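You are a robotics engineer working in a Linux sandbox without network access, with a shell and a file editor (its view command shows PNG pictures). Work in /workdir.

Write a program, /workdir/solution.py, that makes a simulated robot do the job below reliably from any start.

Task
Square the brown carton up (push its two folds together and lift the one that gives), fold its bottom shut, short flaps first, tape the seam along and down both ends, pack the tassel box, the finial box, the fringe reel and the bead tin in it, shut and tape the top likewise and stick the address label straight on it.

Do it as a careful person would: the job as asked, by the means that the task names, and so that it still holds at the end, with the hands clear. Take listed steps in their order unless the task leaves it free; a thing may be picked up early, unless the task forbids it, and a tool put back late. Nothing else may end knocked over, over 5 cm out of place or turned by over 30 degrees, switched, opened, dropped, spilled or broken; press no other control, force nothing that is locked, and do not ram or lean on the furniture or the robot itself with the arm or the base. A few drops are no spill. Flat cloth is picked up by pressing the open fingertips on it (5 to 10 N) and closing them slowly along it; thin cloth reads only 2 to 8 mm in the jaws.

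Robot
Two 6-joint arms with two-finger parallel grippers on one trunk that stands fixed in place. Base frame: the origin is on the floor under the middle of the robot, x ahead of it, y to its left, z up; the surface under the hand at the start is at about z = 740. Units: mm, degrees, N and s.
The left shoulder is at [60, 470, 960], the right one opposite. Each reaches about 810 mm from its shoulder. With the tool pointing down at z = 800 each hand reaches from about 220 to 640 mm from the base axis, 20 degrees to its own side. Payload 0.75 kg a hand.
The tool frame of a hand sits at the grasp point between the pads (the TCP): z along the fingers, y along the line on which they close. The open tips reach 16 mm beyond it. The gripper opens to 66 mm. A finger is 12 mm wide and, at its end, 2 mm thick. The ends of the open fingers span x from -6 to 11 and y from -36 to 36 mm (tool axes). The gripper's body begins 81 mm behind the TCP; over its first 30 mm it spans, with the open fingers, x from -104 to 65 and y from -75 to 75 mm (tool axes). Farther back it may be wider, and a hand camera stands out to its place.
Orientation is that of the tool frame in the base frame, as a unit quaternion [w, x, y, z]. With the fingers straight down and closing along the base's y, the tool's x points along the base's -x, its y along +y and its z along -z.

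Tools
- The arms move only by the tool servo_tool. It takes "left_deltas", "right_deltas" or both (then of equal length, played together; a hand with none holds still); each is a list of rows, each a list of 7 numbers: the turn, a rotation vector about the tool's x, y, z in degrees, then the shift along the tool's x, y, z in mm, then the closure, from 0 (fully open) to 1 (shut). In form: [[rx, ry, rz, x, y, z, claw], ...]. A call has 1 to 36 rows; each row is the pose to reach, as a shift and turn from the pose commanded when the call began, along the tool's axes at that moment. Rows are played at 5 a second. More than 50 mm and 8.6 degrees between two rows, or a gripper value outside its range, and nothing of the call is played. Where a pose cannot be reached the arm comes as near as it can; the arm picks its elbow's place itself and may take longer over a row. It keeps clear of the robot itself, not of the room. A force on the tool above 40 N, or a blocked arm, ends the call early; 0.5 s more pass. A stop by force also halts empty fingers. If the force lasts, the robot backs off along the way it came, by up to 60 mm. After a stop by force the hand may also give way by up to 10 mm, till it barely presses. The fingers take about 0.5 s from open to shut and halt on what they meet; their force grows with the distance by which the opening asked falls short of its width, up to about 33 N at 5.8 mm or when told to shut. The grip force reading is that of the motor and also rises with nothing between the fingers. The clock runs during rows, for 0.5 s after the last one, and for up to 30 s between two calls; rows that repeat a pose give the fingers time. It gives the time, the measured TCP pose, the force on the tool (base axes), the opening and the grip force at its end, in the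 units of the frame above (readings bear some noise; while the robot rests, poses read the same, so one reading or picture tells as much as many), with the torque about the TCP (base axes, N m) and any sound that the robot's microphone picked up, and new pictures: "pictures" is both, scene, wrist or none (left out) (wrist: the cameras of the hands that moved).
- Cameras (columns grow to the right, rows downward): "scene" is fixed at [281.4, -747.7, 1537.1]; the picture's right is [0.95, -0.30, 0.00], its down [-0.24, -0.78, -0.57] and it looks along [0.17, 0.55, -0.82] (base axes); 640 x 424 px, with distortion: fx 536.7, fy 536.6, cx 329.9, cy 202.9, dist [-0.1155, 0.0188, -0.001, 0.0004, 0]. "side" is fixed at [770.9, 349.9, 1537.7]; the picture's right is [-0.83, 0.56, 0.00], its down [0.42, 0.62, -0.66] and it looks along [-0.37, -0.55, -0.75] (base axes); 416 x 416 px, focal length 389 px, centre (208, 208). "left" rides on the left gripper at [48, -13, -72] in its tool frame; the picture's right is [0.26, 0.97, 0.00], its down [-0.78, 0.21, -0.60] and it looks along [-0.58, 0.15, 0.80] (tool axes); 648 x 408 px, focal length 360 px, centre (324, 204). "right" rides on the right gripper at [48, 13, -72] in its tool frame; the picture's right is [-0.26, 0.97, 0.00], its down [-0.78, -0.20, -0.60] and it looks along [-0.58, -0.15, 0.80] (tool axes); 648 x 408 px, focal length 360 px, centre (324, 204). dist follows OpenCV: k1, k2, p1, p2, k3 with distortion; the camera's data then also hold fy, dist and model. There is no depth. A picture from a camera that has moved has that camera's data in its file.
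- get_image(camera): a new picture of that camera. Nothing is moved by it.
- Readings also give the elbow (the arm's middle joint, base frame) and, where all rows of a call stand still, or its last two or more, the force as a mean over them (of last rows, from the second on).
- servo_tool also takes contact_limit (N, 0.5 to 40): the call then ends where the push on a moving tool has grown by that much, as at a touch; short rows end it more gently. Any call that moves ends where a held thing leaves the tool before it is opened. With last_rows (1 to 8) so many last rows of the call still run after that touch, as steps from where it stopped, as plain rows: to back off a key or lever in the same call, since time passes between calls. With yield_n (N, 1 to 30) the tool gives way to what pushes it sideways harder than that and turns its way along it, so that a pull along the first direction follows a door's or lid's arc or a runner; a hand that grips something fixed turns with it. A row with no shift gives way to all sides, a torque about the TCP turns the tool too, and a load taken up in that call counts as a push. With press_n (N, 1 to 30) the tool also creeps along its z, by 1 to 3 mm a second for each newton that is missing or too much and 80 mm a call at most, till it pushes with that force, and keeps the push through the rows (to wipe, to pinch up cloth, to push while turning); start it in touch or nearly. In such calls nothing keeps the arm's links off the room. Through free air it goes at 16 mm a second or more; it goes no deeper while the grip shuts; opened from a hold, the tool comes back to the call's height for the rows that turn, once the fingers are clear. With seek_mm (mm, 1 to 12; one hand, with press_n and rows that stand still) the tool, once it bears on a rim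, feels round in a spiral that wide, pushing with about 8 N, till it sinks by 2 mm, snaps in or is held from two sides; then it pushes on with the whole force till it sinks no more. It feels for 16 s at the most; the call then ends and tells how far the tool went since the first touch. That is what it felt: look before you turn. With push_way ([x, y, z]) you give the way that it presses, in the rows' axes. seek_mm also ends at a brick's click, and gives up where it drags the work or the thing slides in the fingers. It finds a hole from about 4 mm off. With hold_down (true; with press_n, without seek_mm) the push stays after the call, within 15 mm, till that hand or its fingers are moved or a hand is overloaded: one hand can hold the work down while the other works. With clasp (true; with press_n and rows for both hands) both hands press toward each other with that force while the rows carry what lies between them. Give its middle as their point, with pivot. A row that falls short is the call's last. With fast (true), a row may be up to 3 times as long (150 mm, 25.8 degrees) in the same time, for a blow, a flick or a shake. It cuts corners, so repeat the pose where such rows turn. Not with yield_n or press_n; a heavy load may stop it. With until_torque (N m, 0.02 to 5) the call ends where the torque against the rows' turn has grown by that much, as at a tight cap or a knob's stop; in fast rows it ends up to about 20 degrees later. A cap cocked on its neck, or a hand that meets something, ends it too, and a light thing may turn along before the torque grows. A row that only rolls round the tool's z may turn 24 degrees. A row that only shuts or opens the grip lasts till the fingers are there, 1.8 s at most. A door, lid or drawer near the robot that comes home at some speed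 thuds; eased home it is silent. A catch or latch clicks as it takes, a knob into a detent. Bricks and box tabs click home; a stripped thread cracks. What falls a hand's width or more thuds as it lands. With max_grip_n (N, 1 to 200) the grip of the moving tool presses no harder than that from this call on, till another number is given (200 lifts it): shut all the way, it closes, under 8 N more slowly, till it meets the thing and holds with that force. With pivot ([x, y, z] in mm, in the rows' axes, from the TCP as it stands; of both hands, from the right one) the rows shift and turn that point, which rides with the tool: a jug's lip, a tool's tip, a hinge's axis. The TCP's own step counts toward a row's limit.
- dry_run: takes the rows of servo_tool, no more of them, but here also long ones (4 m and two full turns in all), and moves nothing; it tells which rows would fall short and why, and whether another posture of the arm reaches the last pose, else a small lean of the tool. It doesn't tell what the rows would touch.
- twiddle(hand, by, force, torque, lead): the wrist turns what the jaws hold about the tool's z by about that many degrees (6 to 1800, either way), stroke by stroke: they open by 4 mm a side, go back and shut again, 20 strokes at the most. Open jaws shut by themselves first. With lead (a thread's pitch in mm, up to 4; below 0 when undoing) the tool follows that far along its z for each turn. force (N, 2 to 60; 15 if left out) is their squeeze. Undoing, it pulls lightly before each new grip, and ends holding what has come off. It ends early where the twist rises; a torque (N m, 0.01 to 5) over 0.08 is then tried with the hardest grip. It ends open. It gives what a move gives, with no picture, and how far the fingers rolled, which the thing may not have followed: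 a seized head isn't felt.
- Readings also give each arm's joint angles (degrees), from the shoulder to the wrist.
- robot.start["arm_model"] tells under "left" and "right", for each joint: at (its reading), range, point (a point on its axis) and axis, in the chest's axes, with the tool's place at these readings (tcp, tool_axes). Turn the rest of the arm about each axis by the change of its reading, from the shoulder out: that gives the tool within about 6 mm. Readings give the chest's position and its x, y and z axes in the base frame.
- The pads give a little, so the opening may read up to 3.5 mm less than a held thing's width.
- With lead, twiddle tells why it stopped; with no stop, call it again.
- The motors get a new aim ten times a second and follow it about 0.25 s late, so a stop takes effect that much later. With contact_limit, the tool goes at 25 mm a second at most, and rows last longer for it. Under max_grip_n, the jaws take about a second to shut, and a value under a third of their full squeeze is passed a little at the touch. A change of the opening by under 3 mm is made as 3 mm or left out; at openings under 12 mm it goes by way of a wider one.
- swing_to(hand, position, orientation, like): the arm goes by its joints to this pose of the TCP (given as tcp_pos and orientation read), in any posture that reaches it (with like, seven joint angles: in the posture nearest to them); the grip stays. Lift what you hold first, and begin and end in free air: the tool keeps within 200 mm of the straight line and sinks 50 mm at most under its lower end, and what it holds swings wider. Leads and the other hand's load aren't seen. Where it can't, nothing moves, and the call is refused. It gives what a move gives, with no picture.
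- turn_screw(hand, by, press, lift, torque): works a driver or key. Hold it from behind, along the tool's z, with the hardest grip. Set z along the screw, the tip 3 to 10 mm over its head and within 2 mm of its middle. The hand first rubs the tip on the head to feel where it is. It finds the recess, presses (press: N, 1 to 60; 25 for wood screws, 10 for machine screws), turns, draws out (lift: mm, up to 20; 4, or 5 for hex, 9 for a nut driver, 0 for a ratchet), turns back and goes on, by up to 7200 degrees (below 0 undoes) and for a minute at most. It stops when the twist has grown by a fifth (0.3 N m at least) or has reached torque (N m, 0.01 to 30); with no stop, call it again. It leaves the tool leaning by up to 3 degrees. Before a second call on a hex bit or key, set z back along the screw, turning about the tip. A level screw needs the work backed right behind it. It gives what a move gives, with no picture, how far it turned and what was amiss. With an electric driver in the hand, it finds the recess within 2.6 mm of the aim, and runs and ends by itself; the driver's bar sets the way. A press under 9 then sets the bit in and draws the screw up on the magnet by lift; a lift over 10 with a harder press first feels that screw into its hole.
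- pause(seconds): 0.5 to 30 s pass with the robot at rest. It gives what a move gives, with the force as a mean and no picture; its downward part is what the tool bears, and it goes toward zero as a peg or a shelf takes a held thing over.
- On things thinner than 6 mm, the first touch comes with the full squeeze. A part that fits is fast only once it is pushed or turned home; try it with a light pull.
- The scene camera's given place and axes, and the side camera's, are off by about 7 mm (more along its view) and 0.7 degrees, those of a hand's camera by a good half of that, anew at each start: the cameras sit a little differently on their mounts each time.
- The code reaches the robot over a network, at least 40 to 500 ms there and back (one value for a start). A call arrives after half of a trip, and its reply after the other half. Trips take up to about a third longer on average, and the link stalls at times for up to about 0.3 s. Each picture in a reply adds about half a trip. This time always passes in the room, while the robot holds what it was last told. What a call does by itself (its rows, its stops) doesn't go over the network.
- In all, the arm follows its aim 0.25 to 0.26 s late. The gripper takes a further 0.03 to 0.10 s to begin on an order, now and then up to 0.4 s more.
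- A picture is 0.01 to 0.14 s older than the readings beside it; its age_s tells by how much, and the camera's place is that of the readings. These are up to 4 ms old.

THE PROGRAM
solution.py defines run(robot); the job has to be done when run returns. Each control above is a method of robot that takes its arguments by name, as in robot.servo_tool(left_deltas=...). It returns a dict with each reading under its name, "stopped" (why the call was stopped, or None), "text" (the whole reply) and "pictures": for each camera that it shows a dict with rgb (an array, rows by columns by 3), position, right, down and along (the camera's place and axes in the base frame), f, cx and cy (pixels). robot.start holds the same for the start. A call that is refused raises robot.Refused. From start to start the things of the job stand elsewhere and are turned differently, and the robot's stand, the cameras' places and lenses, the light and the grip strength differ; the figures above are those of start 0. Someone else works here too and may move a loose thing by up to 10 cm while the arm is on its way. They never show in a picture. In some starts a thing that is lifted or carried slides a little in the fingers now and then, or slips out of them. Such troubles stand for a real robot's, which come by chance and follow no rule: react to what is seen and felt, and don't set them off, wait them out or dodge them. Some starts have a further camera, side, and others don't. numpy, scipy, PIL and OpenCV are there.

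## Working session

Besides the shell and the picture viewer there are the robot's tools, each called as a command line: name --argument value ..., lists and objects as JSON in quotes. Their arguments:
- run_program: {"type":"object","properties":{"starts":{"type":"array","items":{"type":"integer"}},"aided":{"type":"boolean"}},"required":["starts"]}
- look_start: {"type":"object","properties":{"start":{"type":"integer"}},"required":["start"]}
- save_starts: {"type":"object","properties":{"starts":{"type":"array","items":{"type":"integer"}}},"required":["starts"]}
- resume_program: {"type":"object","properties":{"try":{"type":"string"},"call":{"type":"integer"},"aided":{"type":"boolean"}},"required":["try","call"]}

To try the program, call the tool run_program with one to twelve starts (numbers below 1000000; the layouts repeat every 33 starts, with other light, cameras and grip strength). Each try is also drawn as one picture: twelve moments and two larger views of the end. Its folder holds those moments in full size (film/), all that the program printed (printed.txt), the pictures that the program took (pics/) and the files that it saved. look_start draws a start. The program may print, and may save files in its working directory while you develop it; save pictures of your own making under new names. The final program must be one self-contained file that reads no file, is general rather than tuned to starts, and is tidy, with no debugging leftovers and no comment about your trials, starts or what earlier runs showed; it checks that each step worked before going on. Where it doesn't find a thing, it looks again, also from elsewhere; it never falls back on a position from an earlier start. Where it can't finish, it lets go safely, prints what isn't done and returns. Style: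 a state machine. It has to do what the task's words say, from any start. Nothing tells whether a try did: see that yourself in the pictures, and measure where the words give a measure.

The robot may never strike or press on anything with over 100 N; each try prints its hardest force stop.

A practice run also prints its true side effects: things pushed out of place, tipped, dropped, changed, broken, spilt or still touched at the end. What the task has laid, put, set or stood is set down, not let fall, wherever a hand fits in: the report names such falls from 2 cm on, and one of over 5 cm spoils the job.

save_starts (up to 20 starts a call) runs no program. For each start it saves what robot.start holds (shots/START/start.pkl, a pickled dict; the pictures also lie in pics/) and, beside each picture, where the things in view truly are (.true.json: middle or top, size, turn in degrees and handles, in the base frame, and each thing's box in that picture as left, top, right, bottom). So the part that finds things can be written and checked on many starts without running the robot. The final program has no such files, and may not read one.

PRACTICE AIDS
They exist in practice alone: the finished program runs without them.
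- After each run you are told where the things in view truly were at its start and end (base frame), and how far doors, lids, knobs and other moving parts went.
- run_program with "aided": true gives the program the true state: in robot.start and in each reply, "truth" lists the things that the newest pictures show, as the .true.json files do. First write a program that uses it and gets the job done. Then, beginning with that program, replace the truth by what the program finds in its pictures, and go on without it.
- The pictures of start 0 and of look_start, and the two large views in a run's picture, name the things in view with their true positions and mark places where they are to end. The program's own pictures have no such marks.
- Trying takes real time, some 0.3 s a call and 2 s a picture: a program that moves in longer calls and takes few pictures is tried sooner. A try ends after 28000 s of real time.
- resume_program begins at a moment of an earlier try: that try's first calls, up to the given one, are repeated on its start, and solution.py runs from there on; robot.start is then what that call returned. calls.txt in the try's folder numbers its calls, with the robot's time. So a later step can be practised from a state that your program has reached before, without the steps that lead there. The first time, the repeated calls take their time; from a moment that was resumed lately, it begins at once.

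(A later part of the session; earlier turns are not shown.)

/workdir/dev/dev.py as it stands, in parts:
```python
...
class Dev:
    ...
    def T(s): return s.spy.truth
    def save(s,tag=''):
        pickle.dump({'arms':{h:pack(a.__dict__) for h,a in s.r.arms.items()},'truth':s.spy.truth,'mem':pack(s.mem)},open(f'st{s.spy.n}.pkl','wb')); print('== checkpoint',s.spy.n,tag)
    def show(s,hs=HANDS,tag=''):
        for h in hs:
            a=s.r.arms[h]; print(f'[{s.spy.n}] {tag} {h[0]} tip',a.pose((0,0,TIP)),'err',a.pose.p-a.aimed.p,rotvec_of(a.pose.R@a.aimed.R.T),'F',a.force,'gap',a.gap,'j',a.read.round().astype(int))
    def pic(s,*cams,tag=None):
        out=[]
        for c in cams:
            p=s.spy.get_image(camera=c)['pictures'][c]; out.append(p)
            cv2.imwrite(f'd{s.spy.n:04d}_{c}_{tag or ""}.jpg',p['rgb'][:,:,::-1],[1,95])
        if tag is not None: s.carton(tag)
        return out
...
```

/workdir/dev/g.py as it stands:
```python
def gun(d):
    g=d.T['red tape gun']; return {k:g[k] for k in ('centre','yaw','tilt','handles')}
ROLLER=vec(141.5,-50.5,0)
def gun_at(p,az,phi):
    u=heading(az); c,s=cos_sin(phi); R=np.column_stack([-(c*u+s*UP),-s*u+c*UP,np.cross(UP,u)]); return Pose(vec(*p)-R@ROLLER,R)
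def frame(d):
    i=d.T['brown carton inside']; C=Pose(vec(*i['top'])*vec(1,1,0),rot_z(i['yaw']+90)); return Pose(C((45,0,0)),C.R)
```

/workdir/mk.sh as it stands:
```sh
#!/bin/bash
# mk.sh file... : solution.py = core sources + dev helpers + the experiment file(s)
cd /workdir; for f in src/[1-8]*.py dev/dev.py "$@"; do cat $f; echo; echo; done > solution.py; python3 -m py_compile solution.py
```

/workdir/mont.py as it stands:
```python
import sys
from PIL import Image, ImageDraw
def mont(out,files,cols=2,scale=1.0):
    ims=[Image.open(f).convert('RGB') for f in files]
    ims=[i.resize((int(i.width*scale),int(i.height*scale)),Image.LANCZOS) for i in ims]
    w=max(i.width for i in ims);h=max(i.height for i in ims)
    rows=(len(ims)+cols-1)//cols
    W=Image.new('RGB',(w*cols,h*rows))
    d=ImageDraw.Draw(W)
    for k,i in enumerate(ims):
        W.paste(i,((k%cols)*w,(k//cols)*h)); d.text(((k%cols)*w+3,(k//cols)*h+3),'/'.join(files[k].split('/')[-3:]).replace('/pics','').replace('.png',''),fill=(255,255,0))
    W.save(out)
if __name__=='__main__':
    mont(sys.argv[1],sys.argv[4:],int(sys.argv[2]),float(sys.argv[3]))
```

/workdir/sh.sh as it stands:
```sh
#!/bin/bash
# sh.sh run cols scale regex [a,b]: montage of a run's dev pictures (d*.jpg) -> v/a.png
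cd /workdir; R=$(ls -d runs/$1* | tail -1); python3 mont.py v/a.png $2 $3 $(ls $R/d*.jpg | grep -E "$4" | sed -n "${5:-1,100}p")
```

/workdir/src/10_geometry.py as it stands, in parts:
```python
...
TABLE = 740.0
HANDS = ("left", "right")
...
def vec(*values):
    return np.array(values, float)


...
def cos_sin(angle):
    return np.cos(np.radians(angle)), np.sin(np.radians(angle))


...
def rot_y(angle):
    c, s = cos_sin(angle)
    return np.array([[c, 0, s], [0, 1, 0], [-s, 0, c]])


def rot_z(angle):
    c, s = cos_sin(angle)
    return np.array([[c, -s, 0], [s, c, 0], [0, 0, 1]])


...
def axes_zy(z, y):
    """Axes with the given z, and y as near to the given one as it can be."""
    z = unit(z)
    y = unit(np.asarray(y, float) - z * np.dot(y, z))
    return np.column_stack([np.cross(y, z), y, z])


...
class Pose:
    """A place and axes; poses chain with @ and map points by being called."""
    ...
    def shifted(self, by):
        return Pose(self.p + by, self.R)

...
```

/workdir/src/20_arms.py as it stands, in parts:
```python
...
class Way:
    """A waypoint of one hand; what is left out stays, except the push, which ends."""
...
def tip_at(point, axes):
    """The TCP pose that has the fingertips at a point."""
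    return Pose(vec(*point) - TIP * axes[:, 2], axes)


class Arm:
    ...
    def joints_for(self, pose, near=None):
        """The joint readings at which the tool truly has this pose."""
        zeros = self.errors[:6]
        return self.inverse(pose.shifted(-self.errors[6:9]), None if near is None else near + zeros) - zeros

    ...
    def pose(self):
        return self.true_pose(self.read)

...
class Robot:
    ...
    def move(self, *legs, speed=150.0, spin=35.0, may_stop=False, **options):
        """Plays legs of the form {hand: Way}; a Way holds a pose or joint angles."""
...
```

resume_program --try "020_start18" --call 111 --aided true

```text
start 18: the program ran to its end; ended at 280 s after 16 calls; force stops 0; side effects: order gun is still touched; picture: runs/021_start18/film.png
truly, at the start (base frame, mm): brown carton middle [435.0, -115.0, 742.0], turned -90.0 degrees; tassel box middle [305.0, 103.0, 755.0], turned 164.0 degrees; brown carton inside top [390.0, -115.0, 828.0], turned -90.0 degrees; finial box middle [437.0, 223.0, 757.0], turned -154.0 degrees; fringe reel middle [431.0, 52.0, 759.0], turned 13.0 degrees; bead tin middle [343.0, 252.0, 757.0], turned -142.0 degrees; address label middle [540.0, 130.0, 815.0], turned -90.0 degrees; brown carton front bottom flap middle [341.0, -115.0, 742.0], turned to 0.0 degrees (shut 90.0, open 0.0); brown carton left wall middle [435.0, -80.0, 749.0], turned to 2.0 degrees (shut 90.0, open 0.0); brown carton left bottom flap middle [345.0, -80.0, 749.0], turned to 0.0 degrees (shut 90.0, open 0.0); brown carton back wall middle [435.0, -285.0, 752.0], turned to 178.0 degrees (shut 90.0, open 0.0); brown carton back bottom flap middle [341.0, -285.0, 752.0], turned to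 0.0 degrees (shut 90.0, open 0.0); brown carton left top flap middle [525.0, -80.0, 749.0], turned to 0.0 degrees (shut 90.0, open 0.0); brown carton front top flap middle [529.0, -115.0, 742.0], turned to 0.0 degrees (shut 90.0, open 0.0); brown carton back top flap middle [529.0, -285.0, 752.0], turned to 0.0 degrees (shut 90.0, open 0.0); label feeder middle [566.0, 130.0, 777.0], turned -90.0 degrees
truly, at the end (base frame, mm): brown carton middle [362.0, -147.0, 742.0], turned -91.0 degrees; tassel box middle [300.0, 361.0, 755.0], turned -180.0 degrees; brown carton inside top [317.0, -146.0, 829.0], turned -91.0 degrees; finial box middle [437.0, 223.0, 757.0], turned -154.0 degrees; fringe reel middle [416.0, 369.0, 759.0], turned 60.0 degrees; bead tin middle [343.0, 252.0, 757.0], turned -142.0 degrees; address label middle [540.0, 130.0, 815.0], turned -90.0 degrees; red tape gun middle [282.0, -114.0, 949.0], turned 2.0 degrees; label feeder middle [566.0, 130.0, 777.0], turned -90.0 degrees; brown carton left top flap middle [452.0, -113.0, 749.0], turned to 0.0 degrees (shut 90.0, open 0.0); brown carton left wall middle [362.0, -111.0, 749.0], turned to 2.0 degrees (shut 90.0, open 0.0); brown carton front top flap middle [456.0, -148.0, 742.0], turned to 0.3 degrees (shut 90.0, open 0.0); brown carton left bottom flap middle [273.0, -110.0, 748.0], turned to 0.3 degrees (shut 90.0, open 0.0); brown carton front bottom flap middle [268.0, -145.0, 742.0], turned to -0.0 degrees (shut 90.0, open 0.0); brown carton back bottom flap middle [265.0, -315.0, 752.0], turned to 0.0 degrees (shut 90.0, open 0.0); brown carton back wall middle [359.0, -316.0, 752.0], turned to 178.0 degrees (shut 90.0, open 0.0)
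truly, parts that move: brown carton front bottom flap turns from 90 (shut) to 0 (open) degrees: 0 at the start, 0 to 0.1 on the way, -0 at the end; brown carton left wall turns from 90 (shut) to 0 (open) degrees: 2 at the start, 2 to 3 on the way, 2 at the end; brown carton left bottom flap turns from 90 (shut) to 0 (open) degrees: 0 at the start, 0 to 0.3 on the way, 0.3 at the end; brown carton back wall turns from 90 (shut) to 0 (open) degrees: 178 at the start, 177 to 178 on the way, 178 at the end; brown carton back bottom flap turns from 90 (shut) to 0 (open) degrees: 0 at the start, 0 to 0 on the way, 0 at the end; brown carton left top flap turns from 90 (shut) to 0 (open) degrees: 0 at the start, 0 to 0 on the way, 0 at the end; brown carton front top flap turns from 90 (shut) to 0 (open) degrees: 0 at the start, 0 to 0.3 on the way, 0.3 at the end; brown carton back top flap turns from 90 (shut) to 0 (open) degrees: 0 at the start, 0 to 0 on the way, 0 at the end
above roller [ 385.8 -110.8  784.5] aim [ 385. -112.  786.] F [ 9.2  4.2 -8.5] M [0.1, 0.14, 0.19] j [ 31.  13. 128. 112.  58.  17.]
[114] above F [362.0, -147.0, 742.0] -91.0 0 in [317.0, -146.0, 828.0] -91.0 bb=0 bt=0 bw=177 fb=0 ft=0 lb=0 lt=0 lw=3
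== checkpoint 114 
press roller [ 385.  -113.2  765.1] aim [ 385. -112.  766.] F [-2.7 -1.9  9.2] M [-0.33, 0.07, -0.08] j [ 31.  16. 129. 113.  59.  12.]
[117] press F [362.0, -147.0, 742.0] -91.0 0 in [317.0, -146.0, 828.0] -91.0 bb=0 bw=178 fb=0 ft=0 lb=0 lt=0 lw=2
== checkpoint 117 
70 roller [ 350.7 -112.4  765.8] aim [ 345.  -111.3  766. ] F [ 6.6  3.2 -2.3] M [0.09, -0.14, 0.15] j [ 36.  12. 136. 120.  58.   7.]
[120] 70 F [362.0, -147.0, 742.0] -91.0 0 in [317.0, -146.0, 828.0] -91.0 bb=0 bw=178 fb=0 ft=0 lb=0 lt=0 lw=2
45 roller [ 300.2 -111.9  765.4] aim [ 295.  -110.4  766. ] F [ 6.2  3.2 -0.6] M [0.06, -0.15, 0.13] j [ 42.   8. 144. 128.  57.   2.]
[123] 45 F [362.0, -147.0, 742.0] -91.0 0 in [317.0, -146.0, 828.0] -91.0 bb=0 bt=0 bw=178 fb=-0 ft=0 lb=0 lt=0 lw=2
== checkpoint 123 
lift roller [ 281.6 -113.   800.9] aim [ 285.  -110.3  806. ] F [ -0.1  -0.9 -12.4] M [0.08, 0.12, -0.07] j [ 44.  -2. 144. 125.  51.  11.]
[127] lift F [362.0, -147.0, 742.0] -91.0 0 in [317.0, -146.0, 829.0] -91.0 bb=0 bt=0 bw=178 fb=-0 ft=0 lb=0 lt=0 lw=2
== checkpoint 127
```

```bash
cd /workdir && ./sh.sh 021 3 1 'left|_lift' 1,9
```

```text
(no output)
```

View /workdir/v/a.png

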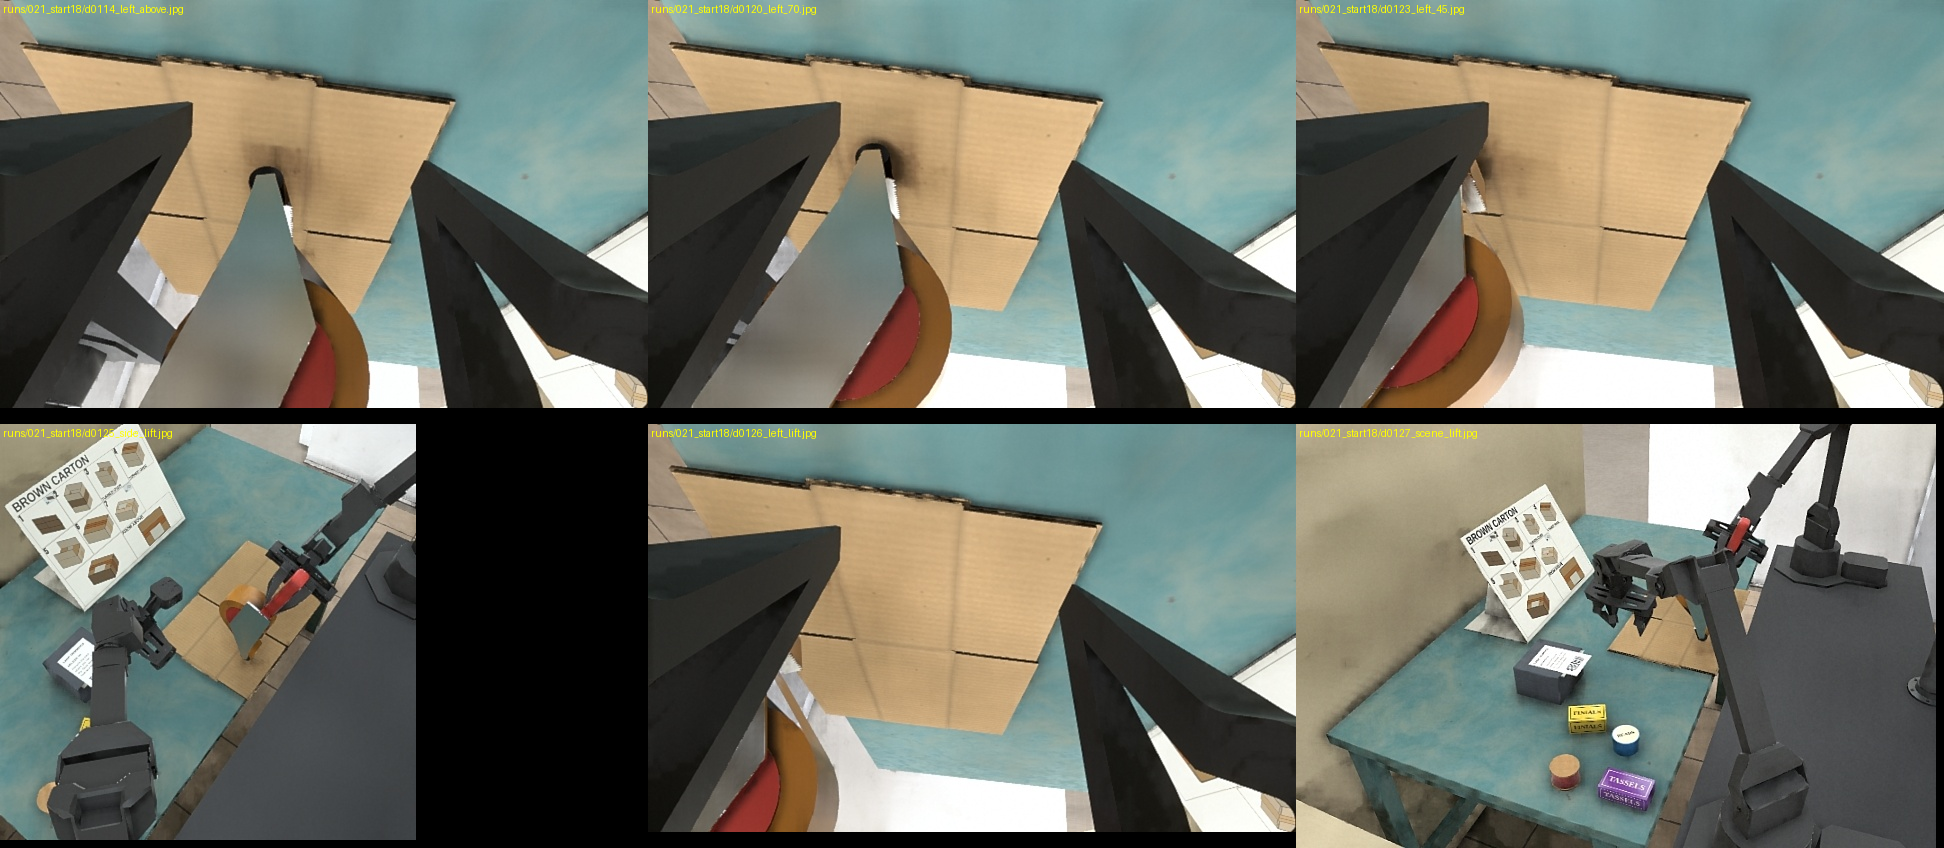

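```bash
cd /workdir
cat >> dev/g.py <<'EOF'
def lying(C,theta):
    c,s=cos_sin(theta); return C@Pose((0,-85*c,TABLE+2+83*s),np.array([[0,0,1],[1,0,0],[0,1,0.]]))
def clasp(K,s,beta,out=0,push=0,dz=0,gap=66):
    c,sn=cos_sin(beta); ax=axes_zy((-s*c,-sn,0),(0,0,s))
    return Way(K@tip_at((s*(120+6*abs(sn)+out),0,dz),ax),gap=gap,push=-s*push*K.R[:,0])
def both(K,bl,br,**k): return {'left':clasp(K,1,bl,**k),'right':clasp(K,-1,br,**k)}
EOF
cat > dev/e2.py <<'EOF'
def run(robot):
    d=Dev(robot,state=(15,111)); r=d.r; L,R=r.left,r.right
    K=lying(Pose((361,-154,0),rot_z(-1)),74)
    print(clasp(K,1,20).pose.R,clasp(K,-1,20).pose.R)
    up=both(K.shifted(vec(0,0,90)),20,20,out=50)
    r.move({h:Way(r.arms[h].joints_for(up[h].pose),gap=66) for h in HANDS},both(K,20,20,out=25)); d.show(); d.pic('side',tag='ready'); d.save()
    r.move(both(K,20,20),both(K,20,20,push=5),speed=40); d.show(); d.pic('side',tag='clasp')
    K1=K.shifted(vec(10,20,95))
    r.move(both(K1,20,20,push=5),speed=80); d.show(); d.pic('side',tag='lift'); d.save()
    def Kt(t): return Pose(K1.p+t*vec(15,0,0),rot_z(40*t)@rot_y(90*t)@K.R)
    r.move(*[both(Kt(t),20-20*t,20-45*t,push=5) for t in np.linspace(0,1,7)[1:]],spin=30); d.show(); d.pic('side','scene',tag='turned'); d.save()
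    K2=Pose((*Kt(1).p[:2],TABLE+136),Kt(1).R)
    r.move(both(K2,0,-25,push=5),speed=40); d.show(); d.pic('side',tag='down')
    r.move(both(K2,0,-25,out=30),speed=40); d.pic('side','scene',tag='off'); d.mem['K']=K2; d.save()
    for n,t in d.T.items():
        if n.startswith('brown'): print(n,t.get('centre'),t.get('now'))
EOF
./mk.sh dev/g.py dev/e2.py
```

```text
(no output)
```

resume_program --try "015_start18" --call 111 --aided true

```text
start 18: the program ran to its end; ended at 269 s after 14 calls; force stops 0; side effects: order left bottom is still touched; picture: runs/022_start18/film.png
truly, at the start (base frame, mm): brown carton middle [435.0, -115.0, 742.0], turned -90.0 degrees; tassel box middle [305.0, 103.0, 755.0], turned 164.0 degrees; brown carton inside top [390.0, -115.0, 828.0], turned -90.0 degrees; finial box middle [437.0, 223.0, 757.0], turned -154.0 degrees; fringe reel middle [431.0, 52.0, 759.0], turned 13.0 degrees; bead tin middle [343.0, 252.0, 757.0], turned -142.0 degrees; address label middle [540.0, 130.0, 815.0], turned -90.0 degrees; brown carton front bottom flap middle [341.0, -115.0, 742.0], turned to 0.0 degrees (shut 90.0, open 0.0); brown carton left wall middle [435.0, -80.0, 749.0], turned to 2.0 degrees (shut 90.0, open 0.0); brown carton left bottom flap middle [345.0, -80.0, 749.0], turned to 0.0 degrees (shut 90.0, open 0.0); brown carton back wall middle [435.0, -285.0, 752.0], turned to 178.0 degrees (shut 90.0, open 0.0); brown carton back bottom flap middle [341.0, -285.0, 752.0], turned to 0.0 degrees (shut 90.0, open 0.0); brown carton left top flap middle [525.0, -80.0, 749.0], turned to 0.0 degrees (shut 90.0, open 0.0); brown carton front top flap middle [529.0, -115.0, 742.0], turned to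 0.0 degrees (shut 90.0, open 0.0); brown carton back top flap middle [529.0, -285.0, 752.0], turned to 0.0 degrees (shut 90.0, open 0.0); label feeder middle [566.0, 130.0, 777.0], turned -90.0 degrees
truly, at the end (base frame, mm): brown carton middle [320.0, -33.0, 742.0], turned -78.0 degrees; tassel box middle [300.0, 361.0, 755.0], turned -180.0 degrees; brown carton inside top [276.0, -42.0, 828.0], turned -78.0 degrees; finial box middle [437.0, 223.0, 757.0], turned -154.0 degrees; fringe reel middle [416.0, 369.0, 759.0], turned 60.0 degrees; bead tin middle [343.0, 252.0, 757.0], turned -142.0 degrees; address label middle [540.0, 130.0, 815.0], turned -90.0 degrees; brown carton left wall middle [310.0, 15.0, 789.0], turned to 31.1 degrees (shut 90.0, open 0.0); brown carton left bottom flap middle [222.0, -5.0, 789.0], turned to 0.7 degrees (shut 90.0, open 0.0); brown carton right top flap middle [449.0, -202.0, 786.0], turned to -0.0 degrees (shut 90.0, open 0.0); brown carton front bottom flap middle [228.0, -53.0, 742.0], turned to 0.1 degrees (shut 90.0, open 0.0); brown carton back top flap middle [443.0, -154.0, 832.0], turned to 1.3 degrees (shut 90.0, open 0.0); brown carton left top flap middle [397.0, 34.0, 789.0], turned to -0.0 degrees (shut 90.0, open 0.0); brown carton back wall middle [351.0, -175.0, 833.0], turned to 148.9 degrees (shut 90.0, open 0.0); brown carton back bottom flap middle [260.0, -195.0, 833.0], turned to 0.1 degrees (shut 90.0, open 0.0); brown carton front top flap middle [412.0, -12.0, 742.0], turned to 0.4 degrees (shut 90.0, open 0.0)
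truly, parts that move: brown carton front bottom flap turns from 90 (shut) to 0 (open) degrees: 0 at the start, 0 to 0.1 on the way, 0.1 at the end; brown carton left wall turns from 90 (shut) to 0 (open) degrees: 2 at the start, 2 to 135 on the way, 31.1 at the end; brown carton left bottom flap turns from 90 (shut) to 0 (open) degrees: 0 at the start, 0 to 0.7 on the way, 0.7 at the end; brown carton back wall turns from 90 (shut) to 0 (open) degrees: 178 at the start, 45 to 178 on the way, 148.9 at the end; brown carton back bottom flap turns from 90 (shut) to 0 (open) degrees: 0 at the start, 0 to 0.1 on the way, 0.1 at the end; brown carton left top flap turns from 90 (shut) to 0 (open) degrees: 0 at the start, 0 to 0 on the way, -0 at the end; brown carton front top flap turns from 90 (shut) to 0 (open) degrees: 0 at the start, 0 to 0.4 on the way, 0.4 at the end; brown carton back top flap turns from 90 (shut) to 0 (open) degrees: 0 at the start, 0 to 1.3 on the way, 1.3 at the end
6.0, -153.0, 828.0] -91.0 bb=0 bt=0 bw=128 fb=0 ft=0 lb=0 lt=-0 lw=52 rb=0 rt=0 rw=52
== checkpoint 113 
[114]  l tip [363.8 -56.8 825.9] err [ 1.  -1.4  3.9] [-0.7  0.1  0.2] F [-6.4  9.5  5.2] gap 63.6 j [ 46  45  95 -63 -46  36]
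[114]  r tip [ 356.9 -298.4  820.4] err [-1.5  1.1 -1.4] [0.  0.2 0.1] F [ 4.  -2.9 -3.6] gap 66.0 j [  -6   32  132   79   70 -163]
[115] clasp F [355.0, -122.0, 749.0] -91.0 3 in [310.0, -116.0, 835.0] -91.0 bt=0 bw=132 ft=0 lb=0 lt=-0 lw=48 rb=0 rt=0 rw=48
[116]  l tip [370.9 -36.9 915.1] err [-1.7 -1.5 -1.7] [ 0.   0.3 -0.4] F [ 7.8 -6.9 -5.6] gap 63.6 j [ 43  32  98 -77 -44  52]
[116]  r tip [ 368.4 -281.2  916.1] err [-0.1 -1.7 -0.7] [ 0.1  0.  -0.3] F [-1.8 -1.1 -6.4] gap 66.0 j [  -2   14  132   77   73 -144]
[117] lift F [358.0, -105.0, 750.0] -91.0 4 in [314.0, -98.0, 837.0] -91.0 bb=0 bt=0 bw=112 ft=0 lb=0 lt=-0 lw=68 rb=0 rt=0 rw=68
== checkpoint 117 
[118]  l tip [311.1 -64.9 916.7] err [2.6 0.6 2. ] [ 0.2 -0.4 -0. ] F [-1.   8.2  4.9] gap 63.6 j [ 72  36 111  28 -60  75]
[118]  r tip [ 459.4 -248.7  917.3] err [-4.7  2.7 -1.7] [0.4 0.4 1. ] F [-1.7 -1.3 -4.3] gap 66.0 j [  2  43  94  78  98 -48]
[120] turned F [325.0, -63.0, 742.0] -77.0 0 in [281.0, -73.0, 829.0] -77.0 bb=0 bt=1 bw=132 fb=0 ft=0 lb=0 lt=-0 lw=48 rt=-0 rw=48
== checkpoint 120 
[121]  l tip [311.4 -64.8 875.7] err [2.9 0.7 1.8] [-0.1  0.1  0.3] F [-1.3  7.7  5.9] gap 63.6 j [ 72  43 109  27 -65  78]
[121]  r tip [ 460.8 -248.6  878.9] err [-3.3  2.8  0.7] [ 0.2 -0.3  0.9] F [-7.9 -1.5  5.6] gap 66.0 j [  2  49  92  78  97 -52]
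[122] down F [320.0, -33.0, 742.0] -78.0 0 in [281.0, -73.0, 829.0] -77.0 bb=0 bt=1 bw=149 fb=0 ft=0 lb=1 lt=-0 lw=31 rt=-0 rw=31
[125] off F [320.0, -33.0, 742.0] -78.0 0 in [276.0, -42.0, 828.0] -78.0 bb=0 bt=1 bw=149 fb=0 lb=1 lt=-0 lw=31 rt=-0 rw=31
== checkpoint 125 
brown carton [320.0, -33.0, 742.0] None
brown carton inside None None
brown carton front bottom flap [228.0, -53.0, 742.0] 0.1
brown carton left wall [310.0, 15.0, 789.0] 31.1
brown carton left bottom flap [222.0, -5.0, 789.0] 0.7
brown carton back wall [351.0, -175.0, 833.0] 148.9
brown carton back bottom flap [260.0, -195.0, 833.0] 0.1
brown carton left top flap [397.0, 34.0, 789.0] -0.0
brown carton front top flap [412.0, -12.0, 742.0] 0.4
brown carton back top flap [443.0, -154.0, 832.0] 1.3
brown carton right wall [362.0, -222.0, 786.0] 31.1
brown carton right top flap [449.0, -202.0, 786.0] -0.0
brown carton right bottom flap [265.0, -250.0, 841.0] 0.3
```

```bash
cd /workdir && head -c 1500 runs/022*/printed.txt; ./sh.sh 022 4 0.8 '.' 1,9
```

```text
[[ 0.   1.  -0. ]
 [ 0.3 -0.  -0.9]
 [-0.9  0.  -0.3]] [[-0.  -1.   0. ]
 [-0.3  0.   0.9]
 [-0.9  0.  -0.3]]
[112]  l tip [365.3 -29.6 821. ] err [ 2.1  0.8 -0.8] [-0.2  0.1  0.2] F [-5.6  6.1  5.4] gap 63.6 j [ 43  44 100 -64 -48  34]
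[112]  r tip [ 357.6 -323.5  821.5] err [-0.4  1.  -0.3] [0.  0.1 0. ] F [-4.6 -0.1  4.5] gap 66.0 j [ -11   32  132   74   72 -163]
[113] ready F [357.0, -99.0, 742.0] -90.0 0 in [316.0, -153.0, 828.0] -91.0 bb=0 bt=0 bw=128 fb=0 ft=0 lb=0 lt=-0 lw=52 rb=0 rt=0 rw=52
== checkpoint 113 
[114]  l tip [363.8 -56.8 825.9] err [ 1.  -1.4  3.9] [-0.7  0.1  0.2] F [-6.4  9.5  5.2] gap 63.6 j [ 46  45  95 -63 -46  36]
[114]  r tip [ 356.9 -298.4  820.4] err [-1.5  1.1 -1.4] [0.  0.2 0.1] F [ 4.  -2.9 -3.6] gap 66.0 j [  -6   32  132   79   70 -163]
[115] clasp F [355.0, -122.0, 749.0] -91.0 3 in [310.0, -116.0, 835.0] -91.0 bt=0 bw=132 ft=0 lb=0 lt=-0 lw=48 rb=0 rt=0 rw=48
[116]  l tip [370.9 -36.9 915.1] err [-1.7 -1.5 -1.7] [ 0.   0.3 -0.4] F [ 7.8 -6.9 -5.6] gap 63.6 j [ 43  32  98 -77 -44  52]
[116]  r tip [ 368.4 -281.2  916.1] err [-0.1 -1.7 -0.7] [ 0.1  0.  -0.3] F [-1.8 -1.1 -6.4] gap 66.0 j [  -2   14  132   77   73 -144]
[117] lift F [358.0, -105.0, 750.0] -91.0 4 in [314.0, -98.0, 837.0] -91.0 bb=0 bt=0 bw=112 ft=0 lb=0 lt=-0 lw=68 rb=0 rt=0 rw=68
== checkpoint 117 
[118]  l tip [311.1 -64.9 916.7] err [2.6 0.6 2. ] [ 0.2 -0.4 -0. ] F [-1.   8.2  4.9] gap 63.6 j [ 72  36 111  28 -60  75]
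[118]  r tip [ 459.4 -248.7  917.3] err [-4.7  2.7 -
```

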